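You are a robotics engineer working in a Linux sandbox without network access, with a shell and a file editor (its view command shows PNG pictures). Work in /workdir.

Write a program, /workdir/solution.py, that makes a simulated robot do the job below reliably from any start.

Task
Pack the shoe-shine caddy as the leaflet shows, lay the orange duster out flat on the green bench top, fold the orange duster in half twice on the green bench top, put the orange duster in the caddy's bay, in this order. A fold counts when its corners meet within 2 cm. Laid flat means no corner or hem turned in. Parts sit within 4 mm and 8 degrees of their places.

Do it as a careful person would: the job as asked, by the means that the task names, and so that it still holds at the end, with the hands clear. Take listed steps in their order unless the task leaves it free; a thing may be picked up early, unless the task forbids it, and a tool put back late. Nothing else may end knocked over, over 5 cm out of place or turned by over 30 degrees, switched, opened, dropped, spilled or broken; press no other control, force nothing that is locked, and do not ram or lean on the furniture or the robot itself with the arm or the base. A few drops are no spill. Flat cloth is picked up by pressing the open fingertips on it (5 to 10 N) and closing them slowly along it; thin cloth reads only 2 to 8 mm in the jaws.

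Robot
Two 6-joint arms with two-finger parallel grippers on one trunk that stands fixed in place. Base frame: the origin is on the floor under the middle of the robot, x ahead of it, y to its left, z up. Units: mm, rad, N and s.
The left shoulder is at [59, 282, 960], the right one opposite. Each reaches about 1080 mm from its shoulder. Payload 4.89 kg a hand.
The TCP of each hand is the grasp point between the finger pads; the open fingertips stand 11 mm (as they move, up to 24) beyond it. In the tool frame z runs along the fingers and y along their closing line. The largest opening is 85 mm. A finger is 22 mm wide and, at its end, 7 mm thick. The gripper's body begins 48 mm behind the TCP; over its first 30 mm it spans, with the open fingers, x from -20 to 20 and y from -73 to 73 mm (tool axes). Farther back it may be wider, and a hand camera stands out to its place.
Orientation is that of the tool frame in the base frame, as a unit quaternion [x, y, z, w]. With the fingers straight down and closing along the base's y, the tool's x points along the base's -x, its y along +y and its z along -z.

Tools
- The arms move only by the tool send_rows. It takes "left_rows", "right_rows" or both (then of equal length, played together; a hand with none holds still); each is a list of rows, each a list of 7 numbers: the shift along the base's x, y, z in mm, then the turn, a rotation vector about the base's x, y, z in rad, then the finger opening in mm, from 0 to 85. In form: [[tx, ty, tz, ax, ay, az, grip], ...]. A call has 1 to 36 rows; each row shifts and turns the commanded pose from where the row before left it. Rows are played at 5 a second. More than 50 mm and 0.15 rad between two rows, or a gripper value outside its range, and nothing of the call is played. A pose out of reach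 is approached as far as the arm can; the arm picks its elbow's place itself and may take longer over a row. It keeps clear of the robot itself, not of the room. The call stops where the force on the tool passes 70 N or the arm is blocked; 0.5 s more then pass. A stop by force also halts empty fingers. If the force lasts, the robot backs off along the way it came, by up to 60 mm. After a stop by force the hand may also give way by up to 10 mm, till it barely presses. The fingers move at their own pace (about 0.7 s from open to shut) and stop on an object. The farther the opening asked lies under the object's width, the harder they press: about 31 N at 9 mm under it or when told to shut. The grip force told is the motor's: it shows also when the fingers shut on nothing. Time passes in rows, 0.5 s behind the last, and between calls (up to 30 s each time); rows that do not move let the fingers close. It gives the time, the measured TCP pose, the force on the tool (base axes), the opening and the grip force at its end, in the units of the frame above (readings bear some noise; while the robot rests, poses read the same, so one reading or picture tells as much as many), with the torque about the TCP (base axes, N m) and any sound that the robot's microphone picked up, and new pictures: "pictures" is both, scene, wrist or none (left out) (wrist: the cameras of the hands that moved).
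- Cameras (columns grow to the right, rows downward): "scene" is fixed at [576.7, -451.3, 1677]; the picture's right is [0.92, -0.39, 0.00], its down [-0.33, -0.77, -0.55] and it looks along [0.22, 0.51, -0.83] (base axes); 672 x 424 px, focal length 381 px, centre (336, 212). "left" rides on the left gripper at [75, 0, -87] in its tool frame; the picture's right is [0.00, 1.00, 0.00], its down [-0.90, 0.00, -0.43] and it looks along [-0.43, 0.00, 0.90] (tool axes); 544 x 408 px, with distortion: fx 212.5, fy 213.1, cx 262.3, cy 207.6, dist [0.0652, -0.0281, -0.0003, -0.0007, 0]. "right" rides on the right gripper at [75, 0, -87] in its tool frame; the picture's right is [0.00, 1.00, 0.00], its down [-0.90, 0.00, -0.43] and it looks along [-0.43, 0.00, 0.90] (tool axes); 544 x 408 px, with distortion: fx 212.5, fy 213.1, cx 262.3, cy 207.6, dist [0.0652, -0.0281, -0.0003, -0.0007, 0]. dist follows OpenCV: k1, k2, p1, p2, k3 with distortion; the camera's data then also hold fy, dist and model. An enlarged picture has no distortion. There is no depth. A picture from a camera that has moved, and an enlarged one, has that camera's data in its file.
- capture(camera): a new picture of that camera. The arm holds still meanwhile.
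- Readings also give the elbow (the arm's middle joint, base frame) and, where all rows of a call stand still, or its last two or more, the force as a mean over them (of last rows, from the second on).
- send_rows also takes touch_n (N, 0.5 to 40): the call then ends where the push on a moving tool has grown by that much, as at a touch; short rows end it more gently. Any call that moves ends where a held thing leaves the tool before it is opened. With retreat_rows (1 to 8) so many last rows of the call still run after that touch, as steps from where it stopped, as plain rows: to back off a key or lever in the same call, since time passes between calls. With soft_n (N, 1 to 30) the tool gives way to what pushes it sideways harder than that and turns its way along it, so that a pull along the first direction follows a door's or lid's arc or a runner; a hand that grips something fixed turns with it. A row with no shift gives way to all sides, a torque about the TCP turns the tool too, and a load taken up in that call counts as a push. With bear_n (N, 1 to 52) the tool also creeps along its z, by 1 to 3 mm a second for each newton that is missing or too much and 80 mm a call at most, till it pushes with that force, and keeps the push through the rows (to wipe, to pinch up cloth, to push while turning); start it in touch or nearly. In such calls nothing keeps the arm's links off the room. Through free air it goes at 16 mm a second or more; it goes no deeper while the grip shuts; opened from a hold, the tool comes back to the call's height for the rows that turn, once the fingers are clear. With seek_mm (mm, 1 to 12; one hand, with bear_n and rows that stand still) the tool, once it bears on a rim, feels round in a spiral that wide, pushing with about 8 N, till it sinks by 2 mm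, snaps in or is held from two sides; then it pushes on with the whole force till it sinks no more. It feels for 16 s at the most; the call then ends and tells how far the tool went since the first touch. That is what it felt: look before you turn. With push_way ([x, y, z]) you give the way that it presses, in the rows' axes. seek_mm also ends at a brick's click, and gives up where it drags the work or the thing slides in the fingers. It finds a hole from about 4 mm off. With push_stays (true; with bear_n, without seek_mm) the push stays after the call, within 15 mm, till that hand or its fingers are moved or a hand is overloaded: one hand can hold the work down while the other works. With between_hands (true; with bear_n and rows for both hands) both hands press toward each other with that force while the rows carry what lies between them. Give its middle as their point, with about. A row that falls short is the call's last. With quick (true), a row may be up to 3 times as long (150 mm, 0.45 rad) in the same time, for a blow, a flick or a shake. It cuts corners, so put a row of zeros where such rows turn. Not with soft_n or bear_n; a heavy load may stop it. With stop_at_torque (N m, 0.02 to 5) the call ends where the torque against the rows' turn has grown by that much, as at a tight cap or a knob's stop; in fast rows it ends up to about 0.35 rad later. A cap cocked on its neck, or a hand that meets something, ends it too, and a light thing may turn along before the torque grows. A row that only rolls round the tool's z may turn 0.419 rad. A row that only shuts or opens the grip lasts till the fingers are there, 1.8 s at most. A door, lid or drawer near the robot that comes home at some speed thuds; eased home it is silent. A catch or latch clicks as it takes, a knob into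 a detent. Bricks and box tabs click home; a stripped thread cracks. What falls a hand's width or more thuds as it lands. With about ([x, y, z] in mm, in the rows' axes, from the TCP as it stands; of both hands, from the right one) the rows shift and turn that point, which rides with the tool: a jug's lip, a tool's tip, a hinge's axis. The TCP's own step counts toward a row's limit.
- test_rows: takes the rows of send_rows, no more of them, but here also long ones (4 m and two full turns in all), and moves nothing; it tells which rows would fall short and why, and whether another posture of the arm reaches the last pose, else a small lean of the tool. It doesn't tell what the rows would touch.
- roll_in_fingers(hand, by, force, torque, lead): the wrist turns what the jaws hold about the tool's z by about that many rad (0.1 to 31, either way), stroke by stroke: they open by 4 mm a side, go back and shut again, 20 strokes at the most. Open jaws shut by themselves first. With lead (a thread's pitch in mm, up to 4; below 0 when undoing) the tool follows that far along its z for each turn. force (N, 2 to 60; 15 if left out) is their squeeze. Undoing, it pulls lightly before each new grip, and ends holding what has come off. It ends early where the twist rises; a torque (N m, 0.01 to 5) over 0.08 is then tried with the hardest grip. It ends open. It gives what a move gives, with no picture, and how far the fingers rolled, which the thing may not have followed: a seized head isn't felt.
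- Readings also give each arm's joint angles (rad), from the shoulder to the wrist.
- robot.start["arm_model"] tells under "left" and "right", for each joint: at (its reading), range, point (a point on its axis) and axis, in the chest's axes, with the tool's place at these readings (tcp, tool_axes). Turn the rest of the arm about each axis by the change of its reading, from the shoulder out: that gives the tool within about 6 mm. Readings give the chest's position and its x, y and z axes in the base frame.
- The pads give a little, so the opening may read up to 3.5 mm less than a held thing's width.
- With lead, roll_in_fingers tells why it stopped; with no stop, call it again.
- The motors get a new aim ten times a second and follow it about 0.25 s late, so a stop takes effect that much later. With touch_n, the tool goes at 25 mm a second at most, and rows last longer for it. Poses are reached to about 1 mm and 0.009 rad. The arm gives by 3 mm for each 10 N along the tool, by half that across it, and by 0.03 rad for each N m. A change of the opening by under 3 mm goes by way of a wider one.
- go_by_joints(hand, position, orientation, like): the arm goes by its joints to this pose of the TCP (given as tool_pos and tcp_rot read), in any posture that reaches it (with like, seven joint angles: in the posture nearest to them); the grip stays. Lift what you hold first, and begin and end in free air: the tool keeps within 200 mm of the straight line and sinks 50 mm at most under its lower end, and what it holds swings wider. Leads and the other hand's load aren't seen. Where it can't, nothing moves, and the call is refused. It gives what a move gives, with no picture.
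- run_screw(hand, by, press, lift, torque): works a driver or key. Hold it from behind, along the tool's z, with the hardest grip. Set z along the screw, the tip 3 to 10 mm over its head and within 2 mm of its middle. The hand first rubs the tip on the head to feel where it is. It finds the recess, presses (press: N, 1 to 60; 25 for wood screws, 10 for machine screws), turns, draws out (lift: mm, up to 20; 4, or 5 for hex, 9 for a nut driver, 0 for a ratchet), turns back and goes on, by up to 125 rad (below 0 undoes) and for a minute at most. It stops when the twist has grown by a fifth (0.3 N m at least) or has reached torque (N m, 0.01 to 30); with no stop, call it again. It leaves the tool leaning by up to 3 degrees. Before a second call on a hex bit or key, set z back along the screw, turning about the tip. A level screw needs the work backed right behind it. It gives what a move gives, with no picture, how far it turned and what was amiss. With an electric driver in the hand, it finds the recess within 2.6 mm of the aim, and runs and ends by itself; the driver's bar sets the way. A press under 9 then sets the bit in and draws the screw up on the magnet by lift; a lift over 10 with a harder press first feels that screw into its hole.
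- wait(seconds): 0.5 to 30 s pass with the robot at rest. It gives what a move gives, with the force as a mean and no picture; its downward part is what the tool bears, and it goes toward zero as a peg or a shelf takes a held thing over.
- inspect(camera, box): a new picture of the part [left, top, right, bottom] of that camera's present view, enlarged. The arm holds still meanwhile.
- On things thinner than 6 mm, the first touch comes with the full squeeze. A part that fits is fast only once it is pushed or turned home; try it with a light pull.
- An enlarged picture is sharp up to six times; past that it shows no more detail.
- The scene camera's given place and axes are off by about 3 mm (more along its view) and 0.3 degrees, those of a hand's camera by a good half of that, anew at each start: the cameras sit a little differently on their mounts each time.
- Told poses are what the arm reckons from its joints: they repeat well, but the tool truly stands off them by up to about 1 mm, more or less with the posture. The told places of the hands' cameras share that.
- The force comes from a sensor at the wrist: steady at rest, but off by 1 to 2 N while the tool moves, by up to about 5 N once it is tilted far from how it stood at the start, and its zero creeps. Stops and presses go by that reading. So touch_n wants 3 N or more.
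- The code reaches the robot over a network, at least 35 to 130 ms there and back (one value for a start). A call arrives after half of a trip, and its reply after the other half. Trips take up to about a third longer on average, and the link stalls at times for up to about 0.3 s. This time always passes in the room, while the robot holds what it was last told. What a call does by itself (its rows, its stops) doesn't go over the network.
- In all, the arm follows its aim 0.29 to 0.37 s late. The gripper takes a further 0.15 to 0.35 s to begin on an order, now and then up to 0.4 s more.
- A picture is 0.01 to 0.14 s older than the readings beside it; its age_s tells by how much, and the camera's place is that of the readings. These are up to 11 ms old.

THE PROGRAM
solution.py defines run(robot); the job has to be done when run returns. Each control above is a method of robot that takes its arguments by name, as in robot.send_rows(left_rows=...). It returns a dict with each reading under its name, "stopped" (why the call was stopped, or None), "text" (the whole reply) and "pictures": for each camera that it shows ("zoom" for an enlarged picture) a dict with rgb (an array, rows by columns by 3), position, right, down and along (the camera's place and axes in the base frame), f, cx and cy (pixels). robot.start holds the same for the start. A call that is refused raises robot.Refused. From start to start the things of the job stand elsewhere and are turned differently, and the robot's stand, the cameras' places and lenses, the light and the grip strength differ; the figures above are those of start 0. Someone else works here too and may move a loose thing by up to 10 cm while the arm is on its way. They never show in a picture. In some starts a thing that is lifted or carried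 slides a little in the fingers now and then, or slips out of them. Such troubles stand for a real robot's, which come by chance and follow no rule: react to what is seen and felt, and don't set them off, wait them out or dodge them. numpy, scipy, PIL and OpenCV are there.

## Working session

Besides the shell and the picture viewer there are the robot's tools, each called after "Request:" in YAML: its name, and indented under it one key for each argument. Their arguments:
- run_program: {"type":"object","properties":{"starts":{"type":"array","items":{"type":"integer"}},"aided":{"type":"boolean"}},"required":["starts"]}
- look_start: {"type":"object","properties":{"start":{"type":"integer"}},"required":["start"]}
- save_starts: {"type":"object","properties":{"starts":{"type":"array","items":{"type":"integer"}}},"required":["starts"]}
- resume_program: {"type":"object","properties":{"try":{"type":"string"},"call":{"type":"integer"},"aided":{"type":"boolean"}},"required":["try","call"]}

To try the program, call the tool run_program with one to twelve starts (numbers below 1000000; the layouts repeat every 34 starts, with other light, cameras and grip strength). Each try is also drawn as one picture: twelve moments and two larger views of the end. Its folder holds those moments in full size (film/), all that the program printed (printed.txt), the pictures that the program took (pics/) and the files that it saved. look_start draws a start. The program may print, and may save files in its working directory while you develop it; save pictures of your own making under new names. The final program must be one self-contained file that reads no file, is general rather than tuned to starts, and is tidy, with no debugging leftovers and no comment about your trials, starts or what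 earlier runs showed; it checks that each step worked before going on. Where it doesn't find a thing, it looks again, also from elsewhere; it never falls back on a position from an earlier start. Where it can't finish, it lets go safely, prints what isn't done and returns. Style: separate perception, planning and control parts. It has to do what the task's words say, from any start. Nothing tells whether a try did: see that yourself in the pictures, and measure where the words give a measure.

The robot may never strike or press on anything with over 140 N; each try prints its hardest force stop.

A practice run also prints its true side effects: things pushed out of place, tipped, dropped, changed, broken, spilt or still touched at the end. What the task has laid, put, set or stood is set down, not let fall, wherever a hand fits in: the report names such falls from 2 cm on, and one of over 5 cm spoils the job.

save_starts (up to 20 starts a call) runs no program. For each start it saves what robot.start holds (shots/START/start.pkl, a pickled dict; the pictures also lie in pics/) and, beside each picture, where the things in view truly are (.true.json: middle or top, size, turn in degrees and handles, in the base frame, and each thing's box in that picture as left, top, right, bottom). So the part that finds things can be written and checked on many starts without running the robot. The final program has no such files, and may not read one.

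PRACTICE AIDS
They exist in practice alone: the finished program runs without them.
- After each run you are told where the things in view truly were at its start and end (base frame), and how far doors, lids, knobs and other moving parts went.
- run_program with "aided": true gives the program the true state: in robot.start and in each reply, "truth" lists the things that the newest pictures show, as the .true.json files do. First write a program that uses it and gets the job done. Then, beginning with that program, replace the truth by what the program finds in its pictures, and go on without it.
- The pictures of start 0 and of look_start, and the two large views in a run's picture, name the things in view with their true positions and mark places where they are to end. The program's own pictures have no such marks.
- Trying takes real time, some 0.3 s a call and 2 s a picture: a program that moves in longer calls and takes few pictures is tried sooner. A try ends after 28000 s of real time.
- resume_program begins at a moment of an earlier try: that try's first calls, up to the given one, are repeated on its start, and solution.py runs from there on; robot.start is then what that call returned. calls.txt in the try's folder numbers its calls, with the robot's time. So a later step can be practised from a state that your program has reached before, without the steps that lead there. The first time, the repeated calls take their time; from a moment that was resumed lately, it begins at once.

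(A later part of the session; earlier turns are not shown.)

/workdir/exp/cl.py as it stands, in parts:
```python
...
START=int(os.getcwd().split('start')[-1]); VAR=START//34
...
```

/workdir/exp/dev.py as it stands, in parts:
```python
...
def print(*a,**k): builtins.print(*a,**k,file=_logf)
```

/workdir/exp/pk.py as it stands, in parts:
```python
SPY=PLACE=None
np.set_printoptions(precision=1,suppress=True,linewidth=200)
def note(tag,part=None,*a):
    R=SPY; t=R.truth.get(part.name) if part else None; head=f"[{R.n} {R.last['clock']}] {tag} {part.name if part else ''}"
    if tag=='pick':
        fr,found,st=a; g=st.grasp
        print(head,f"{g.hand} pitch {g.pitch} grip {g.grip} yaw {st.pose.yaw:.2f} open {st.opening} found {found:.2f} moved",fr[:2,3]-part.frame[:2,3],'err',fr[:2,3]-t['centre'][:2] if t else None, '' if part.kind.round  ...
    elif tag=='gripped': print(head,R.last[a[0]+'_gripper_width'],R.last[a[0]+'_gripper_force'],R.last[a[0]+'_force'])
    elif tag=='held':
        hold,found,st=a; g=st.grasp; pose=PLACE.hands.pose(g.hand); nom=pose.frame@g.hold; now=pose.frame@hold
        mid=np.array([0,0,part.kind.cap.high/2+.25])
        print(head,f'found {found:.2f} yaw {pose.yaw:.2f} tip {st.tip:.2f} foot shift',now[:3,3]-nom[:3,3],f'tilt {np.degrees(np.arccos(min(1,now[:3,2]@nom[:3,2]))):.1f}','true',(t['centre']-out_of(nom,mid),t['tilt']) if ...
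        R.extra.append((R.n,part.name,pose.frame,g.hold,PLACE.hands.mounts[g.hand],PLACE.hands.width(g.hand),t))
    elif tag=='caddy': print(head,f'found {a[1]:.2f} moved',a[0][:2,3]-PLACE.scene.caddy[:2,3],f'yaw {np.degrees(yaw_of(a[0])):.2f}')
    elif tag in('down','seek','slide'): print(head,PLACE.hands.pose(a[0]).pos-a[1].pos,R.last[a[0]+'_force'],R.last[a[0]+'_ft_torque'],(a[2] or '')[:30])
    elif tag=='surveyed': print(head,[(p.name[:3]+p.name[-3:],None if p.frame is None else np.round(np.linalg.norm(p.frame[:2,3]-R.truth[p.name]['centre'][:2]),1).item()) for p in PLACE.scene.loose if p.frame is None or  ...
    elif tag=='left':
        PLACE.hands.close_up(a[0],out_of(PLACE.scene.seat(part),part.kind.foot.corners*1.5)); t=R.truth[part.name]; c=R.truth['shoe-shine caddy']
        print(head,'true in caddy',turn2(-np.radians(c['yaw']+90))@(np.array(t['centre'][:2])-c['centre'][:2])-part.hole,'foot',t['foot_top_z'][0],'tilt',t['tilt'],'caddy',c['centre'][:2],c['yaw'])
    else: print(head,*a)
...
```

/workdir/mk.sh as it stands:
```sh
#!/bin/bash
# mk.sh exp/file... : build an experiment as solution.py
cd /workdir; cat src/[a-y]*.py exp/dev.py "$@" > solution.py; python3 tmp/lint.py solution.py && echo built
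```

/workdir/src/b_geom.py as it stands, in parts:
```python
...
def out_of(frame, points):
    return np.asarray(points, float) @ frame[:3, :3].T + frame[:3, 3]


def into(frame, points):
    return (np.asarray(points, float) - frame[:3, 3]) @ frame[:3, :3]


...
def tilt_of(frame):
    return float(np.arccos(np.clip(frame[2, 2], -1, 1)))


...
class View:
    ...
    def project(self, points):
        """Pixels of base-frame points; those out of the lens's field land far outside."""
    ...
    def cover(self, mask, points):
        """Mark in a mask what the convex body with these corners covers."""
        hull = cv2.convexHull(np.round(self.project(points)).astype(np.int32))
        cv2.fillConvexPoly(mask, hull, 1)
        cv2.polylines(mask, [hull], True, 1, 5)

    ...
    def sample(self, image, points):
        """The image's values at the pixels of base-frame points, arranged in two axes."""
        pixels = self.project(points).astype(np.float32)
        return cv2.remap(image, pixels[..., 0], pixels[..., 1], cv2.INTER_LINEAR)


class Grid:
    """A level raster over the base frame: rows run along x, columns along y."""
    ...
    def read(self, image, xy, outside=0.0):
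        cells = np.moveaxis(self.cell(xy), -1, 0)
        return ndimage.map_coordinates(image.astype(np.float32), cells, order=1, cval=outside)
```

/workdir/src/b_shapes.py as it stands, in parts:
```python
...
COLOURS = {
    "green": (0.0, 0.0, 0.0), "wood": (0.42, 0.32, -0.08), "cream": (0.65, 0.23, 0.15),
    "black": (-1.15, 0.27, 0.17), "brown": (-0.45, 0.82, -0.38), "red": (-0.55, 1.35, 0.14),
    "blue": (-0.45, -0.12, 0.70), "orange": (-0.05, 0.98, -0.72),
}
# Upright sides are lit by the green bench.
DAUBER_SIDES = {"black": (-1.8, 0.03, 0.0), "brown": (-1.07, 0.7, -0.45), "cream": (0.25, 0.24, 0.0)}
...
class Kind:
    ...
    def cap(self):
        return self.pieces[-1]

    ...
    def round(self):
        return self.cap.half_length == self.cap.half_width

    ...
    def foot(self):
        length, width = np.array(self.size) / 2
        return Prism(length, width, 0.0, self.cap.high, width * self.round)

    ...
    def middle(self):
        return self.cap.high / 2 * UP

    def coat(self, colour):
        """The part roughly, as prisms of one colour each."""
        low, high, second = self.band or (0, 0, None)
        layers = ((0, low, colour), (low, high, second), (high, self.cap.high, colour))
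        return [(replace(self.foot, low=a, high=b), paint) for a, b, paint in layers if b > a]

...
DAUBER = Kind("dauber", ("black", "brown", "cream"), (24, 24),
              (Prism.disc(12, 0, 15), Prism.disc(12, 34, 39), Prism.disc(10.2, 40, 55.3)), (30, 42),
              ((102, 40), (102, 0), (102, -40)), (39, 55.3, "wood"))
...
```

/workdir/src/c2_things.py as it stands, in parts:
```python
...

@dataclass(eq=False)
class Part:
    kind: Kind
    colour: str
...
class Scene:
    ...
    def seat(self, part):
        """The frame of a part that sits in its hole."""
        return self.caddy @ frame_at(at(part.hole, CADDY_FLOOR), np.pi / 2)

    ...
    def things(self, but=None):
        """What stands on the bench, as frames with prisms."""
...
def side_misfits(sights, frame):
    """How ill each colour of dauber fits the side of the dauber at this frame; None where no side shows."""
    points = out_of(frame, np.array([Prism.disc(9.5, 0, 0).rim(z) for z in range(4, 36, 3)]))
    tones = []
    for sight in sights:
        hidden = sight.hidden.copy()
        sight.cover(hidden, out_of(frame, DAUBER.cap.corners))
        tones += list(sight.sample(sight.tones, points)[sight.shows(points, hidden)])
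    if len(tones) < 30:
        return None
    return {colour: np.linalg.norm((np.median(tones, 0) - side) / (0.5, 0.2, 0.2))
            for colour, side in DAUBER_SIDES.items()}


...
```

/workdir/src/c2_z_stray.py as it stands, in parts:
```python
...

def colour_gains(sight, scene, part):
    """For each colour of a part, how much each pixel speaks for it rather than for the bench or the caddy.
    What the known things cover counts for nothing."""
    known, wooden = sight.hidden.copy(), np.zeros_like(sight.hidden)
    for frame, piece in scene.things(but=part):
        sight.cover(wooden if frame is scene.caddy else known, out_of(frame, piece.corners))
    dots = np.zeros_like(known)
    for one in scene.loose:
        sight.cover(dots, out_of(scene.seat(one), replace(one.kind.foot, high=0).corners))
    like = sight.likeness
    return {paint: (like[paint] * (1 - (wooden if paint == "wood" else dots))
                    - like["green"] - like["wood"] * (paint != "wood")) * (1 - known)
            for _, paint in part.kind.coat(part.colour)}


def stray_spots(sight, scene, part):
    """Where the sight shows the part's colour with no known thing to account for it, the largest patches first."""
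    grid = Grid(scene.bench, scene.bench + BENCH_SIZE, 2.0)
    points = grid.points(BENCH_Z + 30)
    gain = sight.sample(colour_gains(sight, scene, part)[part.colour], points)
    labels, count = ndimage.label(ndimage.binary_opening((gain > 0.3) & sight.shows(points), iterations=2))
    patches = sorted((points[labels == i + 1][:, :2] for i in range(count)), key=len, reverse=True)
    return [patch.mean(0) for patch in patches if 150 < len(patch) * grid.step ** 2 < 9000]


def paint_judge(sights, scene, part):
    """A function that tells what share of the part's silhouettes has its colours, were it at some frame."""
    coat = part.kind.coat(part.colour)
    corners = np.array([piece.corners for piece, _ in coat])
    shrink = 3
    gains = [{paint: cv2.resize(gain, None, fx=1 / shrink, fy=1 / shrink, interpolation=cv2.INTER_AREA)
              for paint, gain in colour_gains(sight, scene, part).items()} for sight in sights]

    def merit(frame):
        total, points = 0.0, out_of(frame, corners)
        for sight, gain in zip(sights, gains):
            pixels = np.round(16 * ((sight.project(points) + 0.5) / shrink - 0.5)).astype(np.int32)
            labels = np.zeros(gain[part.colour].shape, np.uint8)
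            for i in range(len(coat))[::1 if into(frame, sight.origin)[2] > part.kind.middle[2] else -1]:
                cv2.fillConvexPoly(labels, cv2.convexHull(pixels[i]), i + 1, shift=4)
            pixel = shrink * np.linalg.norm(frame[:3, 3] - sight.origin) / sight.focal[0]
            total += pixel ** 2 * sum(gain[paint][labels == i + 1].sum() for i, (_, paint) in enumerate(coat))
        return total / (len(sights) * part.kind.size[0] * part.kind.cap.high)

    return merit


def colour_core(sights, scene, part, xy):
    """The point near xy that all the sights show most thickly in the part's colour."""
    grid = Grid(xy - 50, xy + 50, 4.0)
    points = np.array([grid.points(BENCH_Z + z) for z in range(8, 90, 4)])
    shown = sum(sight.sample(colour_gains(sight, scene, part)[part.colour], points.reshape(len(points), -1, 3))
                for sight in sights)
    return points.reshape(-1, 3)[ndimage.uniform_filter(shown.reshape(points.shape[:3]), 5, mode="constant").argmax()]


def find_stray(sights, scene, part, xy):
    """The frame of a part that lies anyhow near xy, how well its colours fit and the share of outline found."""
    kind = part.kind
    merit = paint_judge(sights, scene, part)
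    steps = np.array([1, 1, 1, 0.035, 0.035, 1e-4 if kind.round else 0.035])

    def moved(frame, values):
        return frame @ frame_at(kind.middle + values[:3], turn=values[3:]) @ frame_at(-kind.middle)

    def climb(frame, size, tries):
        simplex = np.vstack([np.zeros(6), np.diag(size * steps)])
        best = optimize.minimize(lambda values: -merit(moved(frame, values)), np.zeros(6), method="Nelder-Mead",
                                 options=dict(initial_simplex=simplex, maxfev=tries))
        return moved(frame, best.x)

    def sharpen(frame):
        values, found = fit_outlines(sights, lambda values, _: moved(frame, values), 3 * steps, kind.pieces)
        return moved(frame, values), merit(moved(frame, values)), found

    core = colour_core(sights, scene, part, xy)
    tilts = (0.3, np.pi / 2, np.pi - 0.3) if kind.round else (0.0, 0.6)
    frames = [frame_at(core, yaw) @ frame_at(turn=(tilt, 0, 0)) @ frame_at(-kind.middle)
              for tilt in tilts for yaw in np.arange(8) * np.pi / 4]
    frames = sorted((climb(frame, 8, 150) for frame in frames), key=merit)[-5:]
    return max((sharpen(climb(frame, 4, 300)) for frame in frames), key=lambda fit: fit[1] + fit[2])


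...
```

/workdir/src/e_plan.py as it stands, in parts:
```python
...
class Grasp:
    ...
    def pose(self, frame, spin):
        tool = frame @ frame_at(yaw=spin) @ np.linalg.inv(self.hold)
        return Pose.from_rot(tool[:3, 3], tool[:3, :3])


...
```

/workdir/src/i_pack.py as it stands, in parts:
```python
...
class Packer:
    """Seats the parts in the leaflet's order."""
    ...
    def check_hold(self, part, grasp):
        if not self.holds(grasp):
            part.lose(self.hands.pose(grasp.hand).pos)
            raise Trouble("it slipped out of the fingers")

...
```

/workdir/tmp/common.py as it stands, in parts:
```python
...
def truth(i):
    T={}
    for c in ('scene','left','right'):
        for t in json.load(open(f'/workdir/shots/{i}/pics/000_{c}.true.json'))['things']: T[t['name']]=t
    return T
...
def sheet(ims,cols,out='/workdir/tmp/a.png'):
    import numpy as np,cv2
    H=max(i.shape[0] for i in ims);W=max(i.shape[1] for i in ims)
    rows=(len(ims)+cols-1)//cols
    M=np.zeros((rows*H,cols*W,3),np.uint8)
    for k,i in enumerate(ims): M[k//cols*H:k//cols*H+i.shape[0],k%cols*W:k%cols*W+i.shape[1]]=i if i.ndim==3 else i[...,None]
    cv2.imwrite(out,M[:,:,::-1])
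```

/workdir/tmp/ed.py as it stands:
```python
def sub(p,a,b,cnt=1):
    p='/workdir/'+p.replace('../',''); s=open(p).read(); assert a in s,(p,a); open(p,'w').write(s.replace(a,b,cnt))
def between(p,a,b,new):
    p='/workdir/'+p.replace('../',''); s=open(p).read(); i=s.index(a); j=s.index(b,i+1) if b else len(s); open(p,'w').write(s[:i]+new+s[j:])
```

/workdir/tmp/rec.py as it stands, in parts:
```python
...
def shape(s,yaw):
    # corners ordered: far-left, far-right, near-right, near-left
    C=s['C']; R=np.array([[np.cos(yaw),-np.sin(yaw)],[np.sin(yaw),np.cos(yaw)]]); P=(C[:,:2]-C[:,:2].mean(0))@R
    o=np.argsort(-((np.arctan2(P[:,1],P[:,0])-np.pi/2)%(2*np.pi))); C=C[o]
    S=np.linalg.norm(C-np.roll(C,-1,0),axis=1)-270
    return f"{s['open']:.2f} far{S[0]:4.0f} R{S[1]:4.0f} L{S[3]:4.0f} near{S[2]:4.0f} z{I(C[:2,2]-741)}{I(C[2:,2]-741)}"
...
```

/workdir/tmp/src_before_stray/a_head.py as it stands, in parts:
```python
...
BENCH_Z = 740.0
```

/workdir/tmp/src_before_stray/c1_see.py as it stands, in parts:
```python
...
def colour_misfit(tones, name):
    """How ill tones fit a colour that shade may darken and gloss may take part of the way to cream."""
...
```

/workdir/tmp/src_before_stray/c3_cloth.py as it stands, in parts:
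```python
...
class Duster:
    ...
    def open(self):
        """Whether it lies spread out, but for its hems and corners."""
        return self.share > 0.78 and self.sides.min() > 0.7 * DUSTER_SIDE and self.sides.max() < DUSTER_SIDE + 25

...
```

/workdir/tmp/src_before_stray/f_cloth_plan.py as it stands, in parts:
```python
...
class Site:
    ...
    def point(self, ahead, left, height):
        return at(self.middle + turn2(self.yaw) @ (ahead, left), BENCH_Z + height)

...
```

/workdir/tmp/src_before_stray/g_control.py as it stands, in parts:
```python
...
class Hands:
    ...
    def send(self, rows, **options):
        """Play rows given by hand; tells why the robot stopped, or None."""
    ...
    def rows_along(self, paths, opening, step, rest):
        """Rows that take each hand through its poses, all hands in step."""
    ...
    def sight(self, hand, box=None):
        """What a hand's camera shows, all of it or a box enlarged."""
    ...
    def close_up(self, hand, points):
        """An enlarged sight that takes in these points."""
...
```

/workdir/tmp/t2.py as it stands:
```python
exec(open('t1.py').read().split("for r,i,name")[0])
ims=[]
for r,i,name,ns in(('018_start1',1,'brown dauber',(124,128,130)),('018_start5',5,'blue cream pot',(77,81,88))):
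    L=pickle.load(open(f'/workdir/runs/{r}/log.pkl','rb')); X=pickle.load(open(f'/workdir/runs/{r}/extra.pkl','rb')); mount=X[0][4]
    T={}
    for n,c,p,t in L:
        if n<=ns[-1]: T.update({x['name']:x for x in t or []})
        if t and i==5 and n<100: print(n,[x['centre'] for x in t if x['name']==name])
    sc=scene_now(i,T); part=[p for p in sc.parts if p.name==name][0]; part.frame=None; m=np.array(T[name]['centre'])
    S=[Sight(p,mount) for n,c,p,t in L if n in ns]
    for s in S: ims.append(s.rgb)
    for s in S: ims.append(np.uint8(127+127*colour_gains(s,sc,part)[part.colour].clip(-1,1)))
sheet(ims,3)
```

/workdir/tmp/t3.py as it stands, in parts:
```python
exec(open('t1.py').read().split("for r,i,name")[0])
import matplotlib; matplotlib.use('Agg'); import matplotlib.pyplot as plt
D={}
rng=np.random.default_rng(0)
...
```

View /workdir/tmp/a.png

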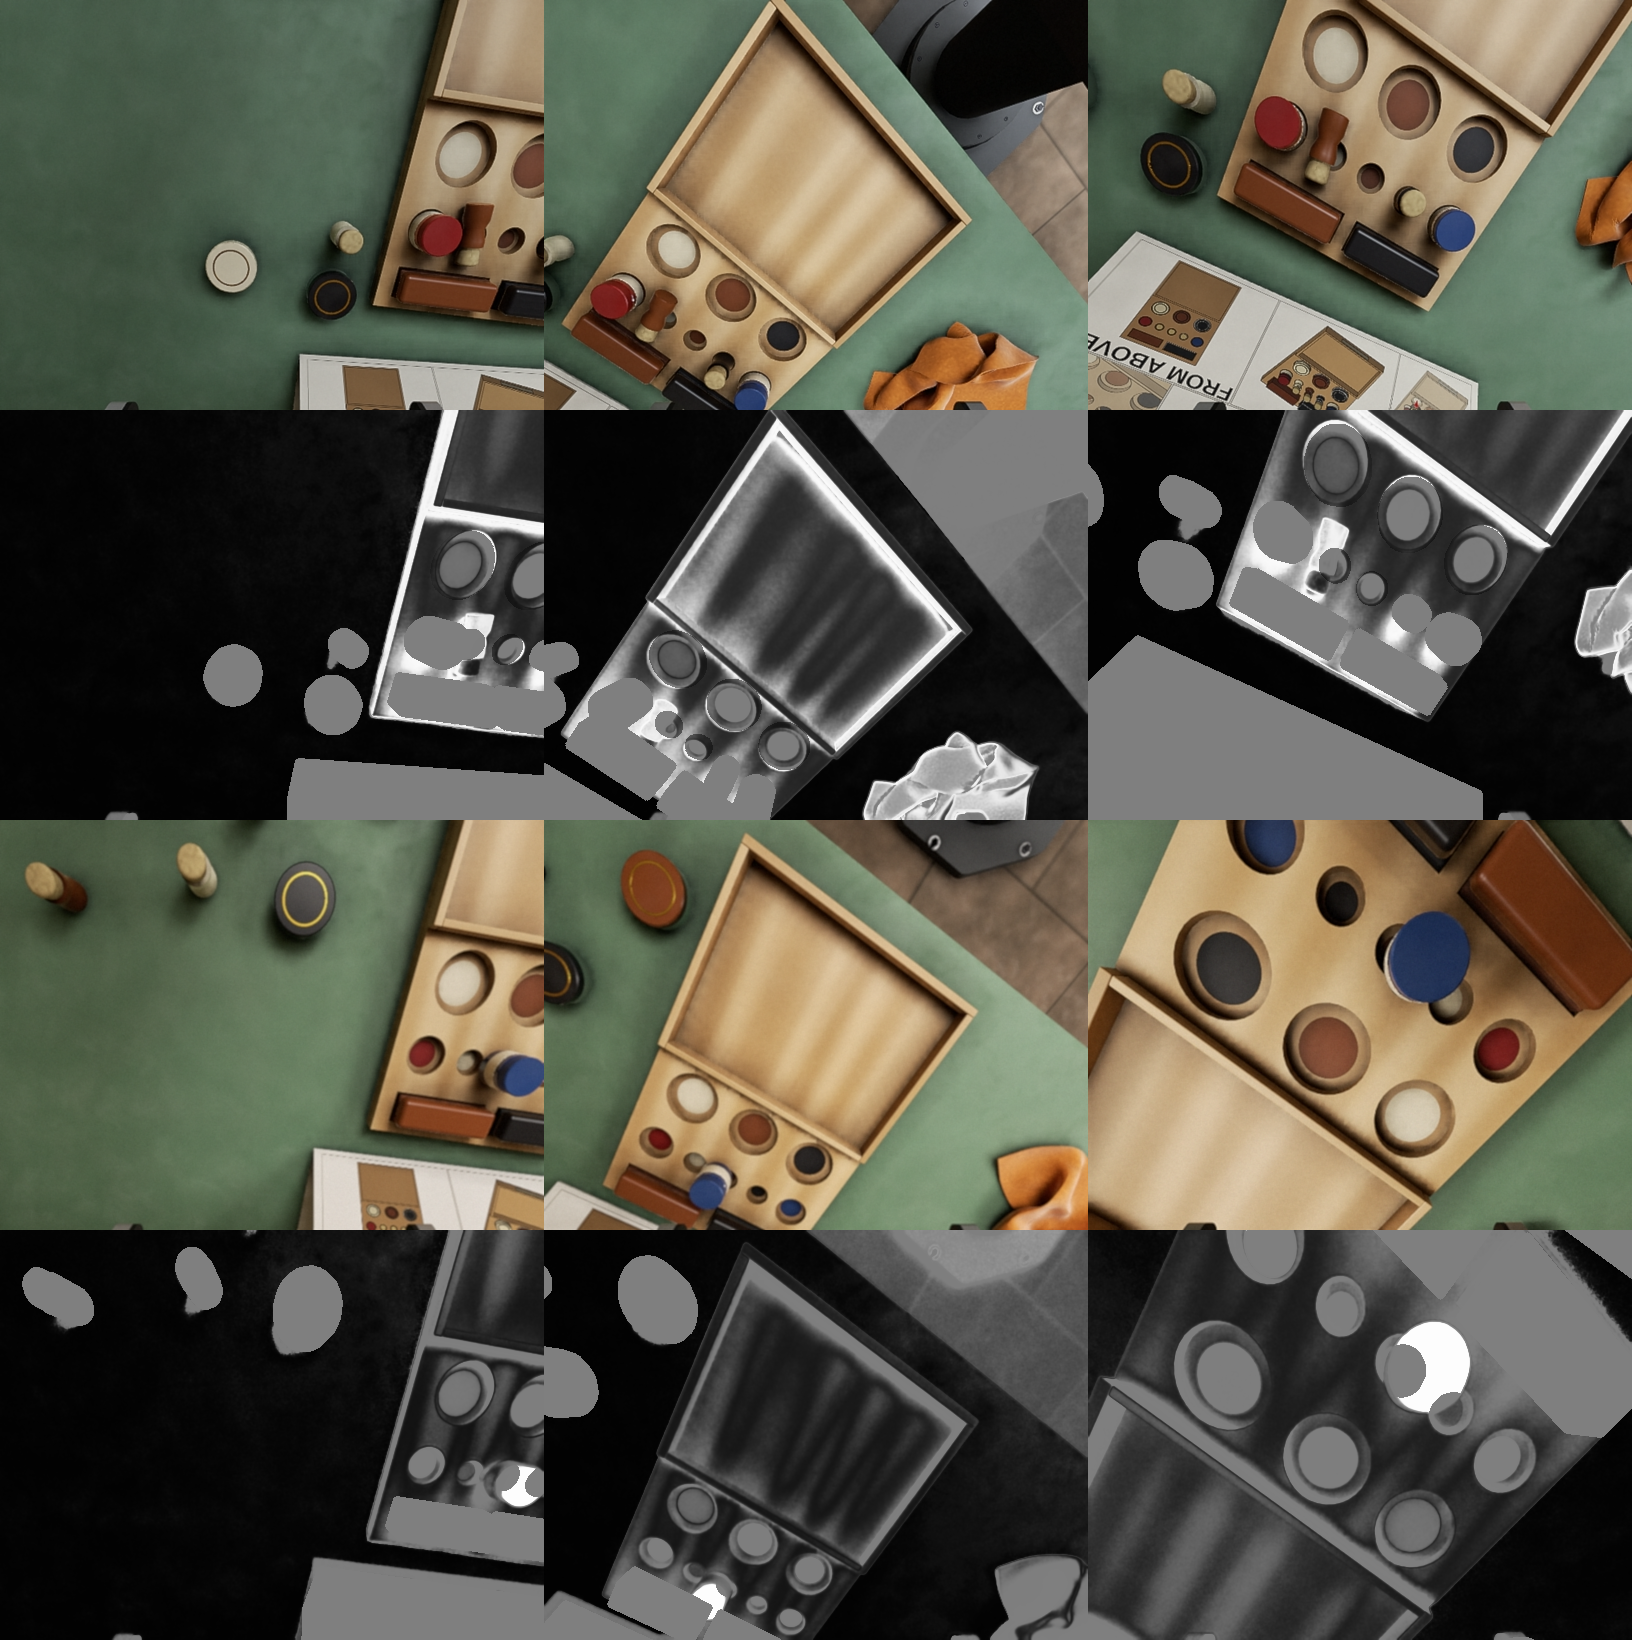

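```bash
cd /workdir/tmp; python3 - <<'E'
s=open('t3.py').read()
s=s.replace("import matplotlib; matplotlib.use('Agg'); import matplotlib.pyplot as plt\n","")
s=s[:s.index('fig,ax')]+'''
ims=[np.full((500,500,3),255,np.uint8) for _ in range(3)]
R=[((-.5,1.7),(-1.1,1.1)),((-2.4,1.1),(-.5,1.7)),((-2.4,1.1),(-.6,1.2))]
def px(k,x,y): (a,b),(c,d)=R[k]; return np.clip((x-a)/(b-a)*499,0,499).astype(int),np.clip((d-y)/(d-c)*499,0,499).astype(int)
for k in range(3):
    for g in np.arange(-2.5,2,.5):
        x,y=px(k,np.array(g),np.array(g)); ims[k][:,x]=220; ims[k][y]=220; cv2.putText(ims[k],str(g),(int(x),495),0,.35,(0,0,0)); cv2.putText(ims[k],str(g),(2,int(y)),0,.35,(0,0,0))
for c,col in(('wood',(230,180,0)),('brown',(130,50,10)),('cream',(0,200,200)),('black',(0,0,0)),('red',(255,0,0)),('blue',(0,0,255))):
    v=np.vstack(D[c])
    for k,(x,y) in enumerate(((v[:,1],v[:,2]),(v[:,0],v[:,1]),(v[:,0],v[:,1]+v[:,2]))): x,y=px(k,x,y); ims[k][y,x]=col
sheet(ims,3)
'''
open('t3.py','w').write(s)
E
python3 t3.py && echo ok
```

```text
ok
```

View /workdir/tmp/a.png

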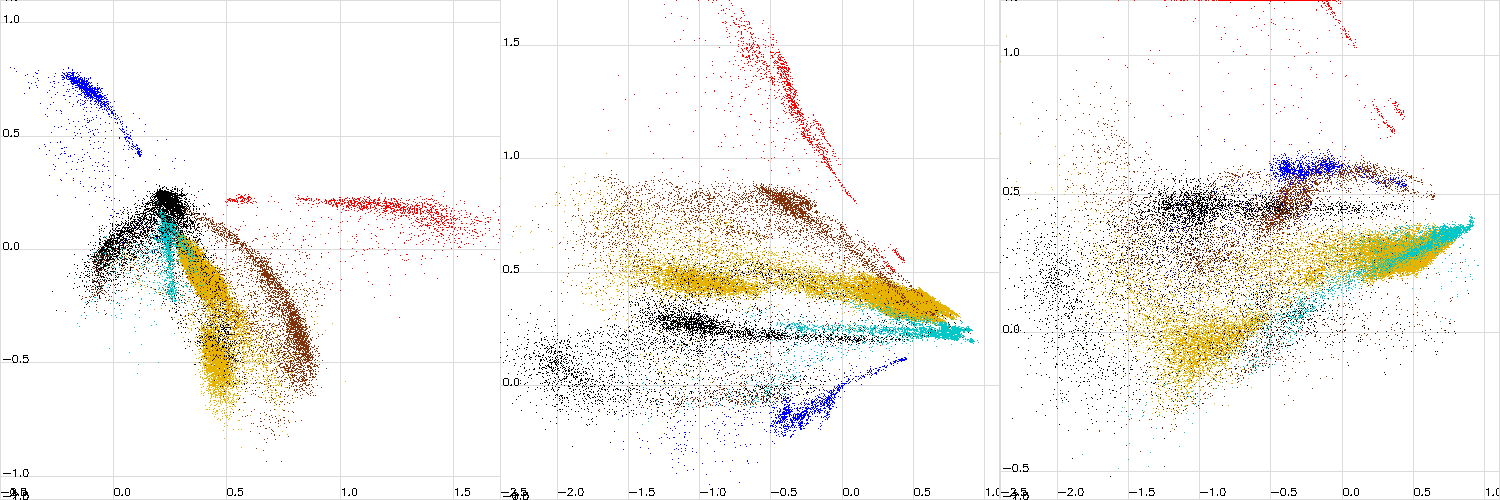

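```bash
cd /workdir/tmp; python3 - <<'E'
from ed import *
between('src/b_shapes.py','# Upright sides are lit','\n\n@dataclass','''# Sides in the shade are lit by the bench or the caddy.
SHADED = {"green": (-0.9, -0.05, -0.08), "wood": (-0.6, 0.48, -0.38), "cream": (0.25, 0.24, 0.0),
          "black": (-1.8, 0.03, 0.0), "brown": (-1.07, 0.7, -0.45)}
''')
sub('src/c2_things.py','''np.median(tones, 0) - side) / (0.5, 0.2, 0.2))
            for colour, side in DAUBER_SIDES.items()}''','''np.median(tones, 0) - SHADED[colour]) / (0.5, 0.2, 0.2))
            for colour in DAUBER.colours}''')
between('src/c2_z_stray.py','def colour_gains','def stray_spots','''def colour_gains(sight, scene, part):
    """For each colour of a part, how much each pixel speaks for it rather than for the bench or the caddy.
    A colour counts for nothing where a known thing has it."""
    odds = {name: np.exp(-0.5 * colour_misfit(sight.tones, name)) for name in COLOURS}
    for name, shaded in SHADED.items():
        odds[name] += np.exp(-0.5 * (((sight.tones - np.float32(shaded)) / np.float32((0.5, 0.09, 0.14))) ** 2).sum(2))
    total = sum(odds.values()) + 1e-3
    known = {name: sight.hidden.copy() for name in COLOURS}
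    in_front = sight.hidden.copy()
    for frame, piece in scene.things(but=part):
        sight.cover(known["wood"] if frame is scene.caddy else in_front, out_of(frame, piece.corners))
    for frame, piece in scene.leaflet:
        for mask in known.values():
            sight.cover(mask, out_of(frame, piece.corners))
    for one in scene.parts:
        sight.cover(known[one.colour], out_of(scene.seat(one), replace(one.kind.foot, high=0).corners))
        frame = scene.seat(one) if one.packed else one.frame
        for piece, paint in one.kind.coat(one.colour) if frame is not None and one is not part else ():
            sight.cover(known[paint], out_of(frame, piece.corners))
    return {paint: (odds[paint] * (1 - known[paint]) - (odds["green"] + odds["wood"] * (paint != "wood")) * (1 - in_front)) / total
            for _, paint in part.kind.coat(part.colour)}


''')
s=open('t2.py').read().replace("        if t and i==5 and n<100: print(n,[x['centre'] for x in t if x['name']==name])\n","")
s=s.replace("    for s in S: ims.append(s.rgb)\n    for s in S: ims.append(np.uint8(127+127*colour_gains(s,sc,part)[part.colour].clip(-1,1)))\n",
"""    for col in (('brown','black','cream') if i==1 else ('blue',)):
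        part.colour=col
        for s in S: ims.append(cv2.resize(np.uint8(127+127*colour_gains(s,sc,part)[part.colour].clip(-1,1)),None,fx=.7,fy=.7))
""")
open('t2.py','w').write(s)
E
python3 t2.py && sed -i 's/for k in range(3):/for k in range(0):/' t1.py && python3 t1.py
```

```text
{'name': 'brown dauber', 'centre': [595.0, -157.0, 775.0], 'size': [24.0, 24.0, 56.0], 'yaw': -83.0, 'tilt': 91, 'foot_top_z': [758.0, 791.0]}
[(124, array([ -30, -198,  360])), (128, array([-215,   30,  360])), (130, array([  2,  33, 360]))]
124 [array([-8.21,  0.18]), array([ 11.06, -55.67])]
128 [array([-6.92, -6.3 ]), array([-99.44, 233.63]), array([-16.11,  84.94]), array([31.41, 62.08]), array([-23.4 , 129.48]), array([ 31.07, 110.67])]
130 [array([-8.48, -3.09]), array([-87.05, 231.86]), array([-73.66, 274.89]), array([-101.97,  249.22])]
2.866276502609253 [ 1.63 -1.37 -3.62] 81.18317367931711 [0.98 0.15 0.15] 0.8213363016222734 0.6751592356687898
{'name': 'blue cream pot', 'centre': [848.0, -72.0, 786.0], 'size': [36.0, 36.0, 47.0], 'yaw': 153.0, 'tilt': 0, 'foot_top_z': [763.0, 810.0]}
[(77, array([ -35, -236,  352])), (81, array([-220,   -5,  353])), (83, array([-66, -30, 341])), (88, array([-30,  21, 213]))]
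77 [array([ 3.98, 21.64])]
81 [array([22.21, -0.43])]
83 [array([8.55, 2.02])]
88 [array([6.84, 1.78])]
3.0118789672851562 [  8.08   4.05 -12.15] 15.705724937545048 [-0.24 -0.12  0.96] 1.0976929312353503 0.47619047619047616
```

View /workdir/tmp/a.png

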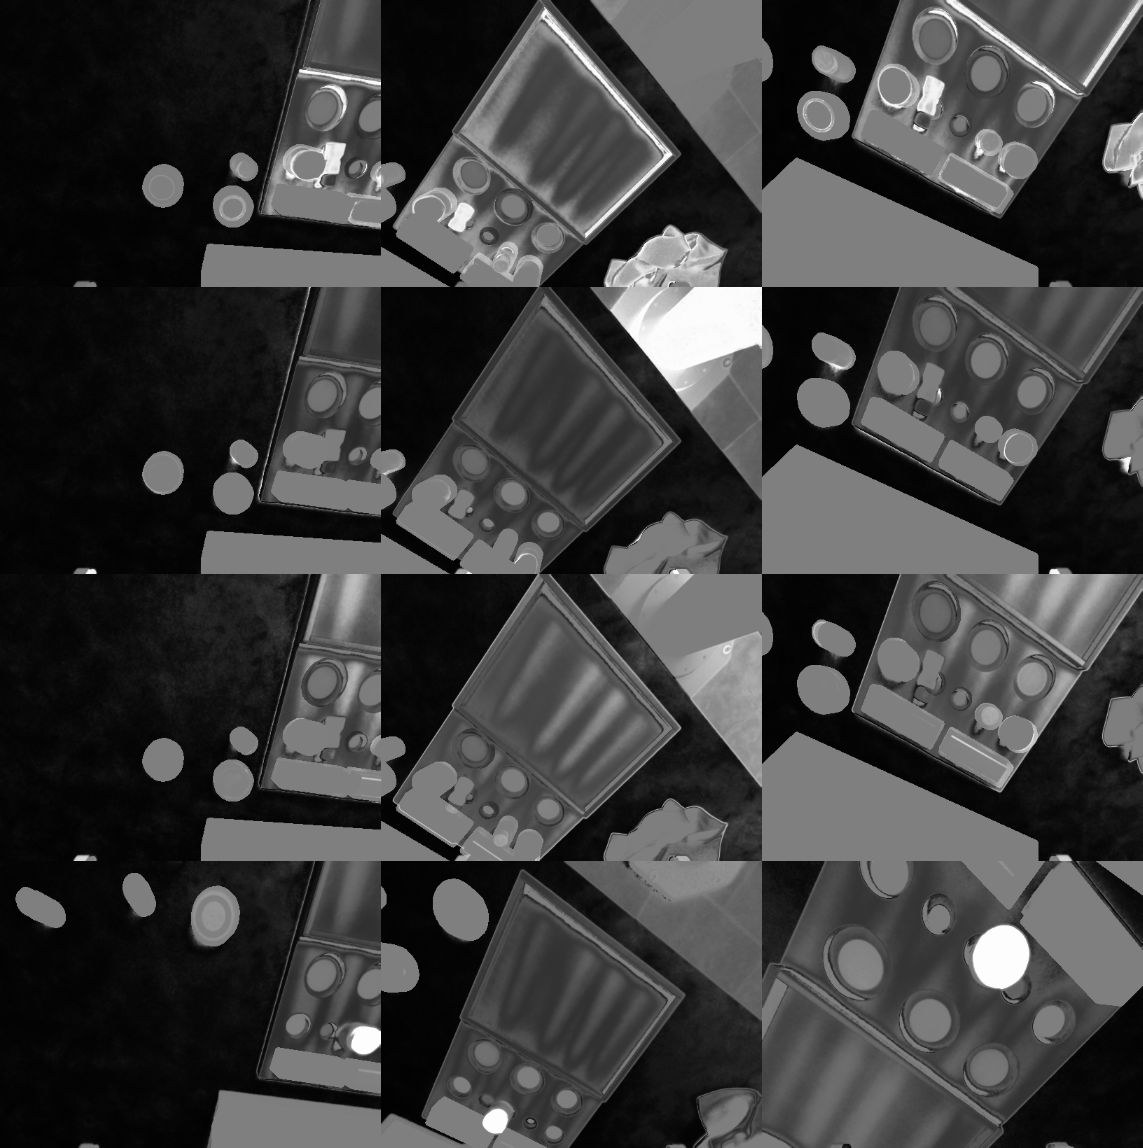

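```bash
cd /workdir/tmp; python3 - <<'E'
from ed import *
between('src/c2_z_stray.py','def paint_judge','def colour_core','''def paint_judge(sights, gains, part, near):
    """A function that tells what share of the part's silhouettes has its colours, were it at a frame near a point."""
    coat, shrink = part.kind.coat(part.colour), 3
    corners = np.array([piece.corners for piece, _ in coat])
    area = len(sights) * part.kind.size[0] * part.kind.cap.high
    shares = [[cv2.resize(gain[paint], None, fx=1 / shrink, fy=1 / shrink, interpolation=cv2.INTER_AREA)
               * (shrink * np.linalg.norm(near - sight.origin) / sight.focal[0]) ** 2 / area for _, paint in coat]
              for sight, gain in zip(sights, gains)]

    def merit(frame):
        total, points = 0.0, out_of(frame, corners)
        for sight, images in zip(sights, shares):
            pixels = np.round(16 * ((sight.project(points) + 0.5) / shrink - 0.5)).astype(np.int32)
            labels = np.zeros(images[0].shape, np.uint8)
            for i in range(len(coat))[::1 if into(frame, sight.origin)[2] > part.kind.middle[2] else -1]:
                cv2.fillConvexPoly(labels, cv2.convexHull(pixels[i]), i + 1, shift=4)
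            total += sum(image[labels == i + 1].sum() for i, image in enumerate(images))
        return total

    return merit


''')
between('src/c2_z_stray.py','def colour_core','    steps = np','''def colour_core(sights, gains, xy):
    """The point near xy where the gains of all the sights are highest."""
    grid = Grid(xy - 50, xy + 50, 4.0)
    points = np.array([grid.points(BENCH_Z + z) for z in range(8, 90, 4)])
    shown = sum(sight.sample(gain, points.reshape(len(points), -1, 3)) for sight, gain in zip(sights, gains))
    return points.reshape(-1, 3)[ndimage.uniform_filter(shown.reshape(points.shape[:3]), 5, mode="constant").argmax()]


def find_stray(sights, scene, part, xy):
    """The frame of a part that lies anyhow near xy, how well its colours fit and the share of outline found."""
    kind = part.kind
    gains = [colour_gains(sight, scene, part) for sight in sights]
    core = colour_core(sights, [gain[part.colour] for gain in gains], xy)
    merit = paint_judge(sights, gains, part, core)
''')
sub('src/c2_z_stray.py','''    core = colour_core(sights, scene, part, xy)
''','')
s=open('/workdir/exp/pk.py').read()
s=s.replace("""    elif tag=='left':
        PLACE.hands.close_up(a[0],out_of(PLACE.scene.seat(part),part.kind.foot.corners*1.5)); t=R.truth[part.name]; c=R.truth['shoe-shine caddy']
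        print(head,""","""    elif tag=='stray':
        sights,xy,fr,me,fo=a; sc=PLACE.scene
        STRAY.append(dict(n=R.n,name=part.name,xy=xy,truth=t,caddy=sc.caddy,bench=sc.bench,leaflet=[(f,(p.half_length,p.half_width,p.low,p.high,p.rounding,p.middle)) for f,p in sc.leaflet],
            parts=[(p.frame,p.hole,p.packed) for p in sc.parts],sights=[{k:v for k,v in s.__dict__.items() if k not in('tones','likeness')} for s in sights])); pickle.dump(STRAY,open('stray.pkl','wb'))
        print(head,len(sights),'spot err',xy-t['centre'][:2],'true z',t['centre'][2],'tilt',t['tilt'],*(() if fr is None else('err',out_of(fr,part.kind.middle)-t['centre'],f'tilt {np.degrees(tilt_of(fr)):.0f} merit {me:.2f} found {fo:.2f}')))
    elif tag=='trip':
        p=a[0]; print(head,p and f'{p.pick.grasp.hand} pitch {p.pick.grasp.pitch:.2f} grip {p.pick.grasp.grip:.0f} seats {p.seats} put tilt {tilt_of(p.put.frame):.1f} cost {p.cost:.0f} real {time.time()-R.t0:.0f}')
    elif tag=='left':
        c=R.truth['shoe-shine caddy']
        print(head,f'packed {part.packed} found {a[2]:.2f}',a[1][:2,3]-PLACE.scene.seat(part)[:2,3],""")
s=s.replace("SPY=PLACE=None","SPY=PLACE=None; STRAY=[]")
open('/workdir/exp/pk.py','w').write(s)
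open('/workdir/exp/drop.py','w').write('''
RNG=np.random.default_rng(START+1000); DONE=set(); _convey=Packer.convey; _pack_part=Packer.pack_part; Packer.TRIES=6
def convey(self,part,grasp,way):
    if len(way)>1 and part not in DONE:
        DONE.add(part)
        if RNG.random()<0.5:
            H=self.hands; h=grasp.hand; rows=H.rows_along({h:way},{},30,2)[h]; k=int(len(rows)*RNG.uniform(0.25,1.0))-3; k=max(k,0)
            rows=rows[:k+4]; rows[k:,6]=min(grasp.width+14,85); H.send({h:rows}); print('DROP',part.name,H.pose(h).pos-self.scene.caddy[:3,3]); self.check_hold(part,grasp)
    _convey(self,part,grasp,way)
def pack_part(self,part):
    try: _pack_part(self,part)
    except Trouble as e: print('SKIPPED',e); self.scene.parts.remove(part)
Packer.convey=convey; Packer.pack_part=pack_part
''')
E
python3 t1.py | grep -v "^[0-9]* \[\|^\[\|^{"; cd ..; ./mk.sh exp/cl.py exp/pk.py exp/drop.py
```

```text
2.20204496383667 [ 1.12 -1.29 -1.89] 89.68862098583921 [0.99 0.13 0.01] 0.8060978075639424 0.740506329113924
2.559570074081421 [ 0.97  0.43 -1.98] 3.8265320508415086 [-0.01 -0.07  1.  ] 0.7351240352814562 0.6424242424242425
built
```

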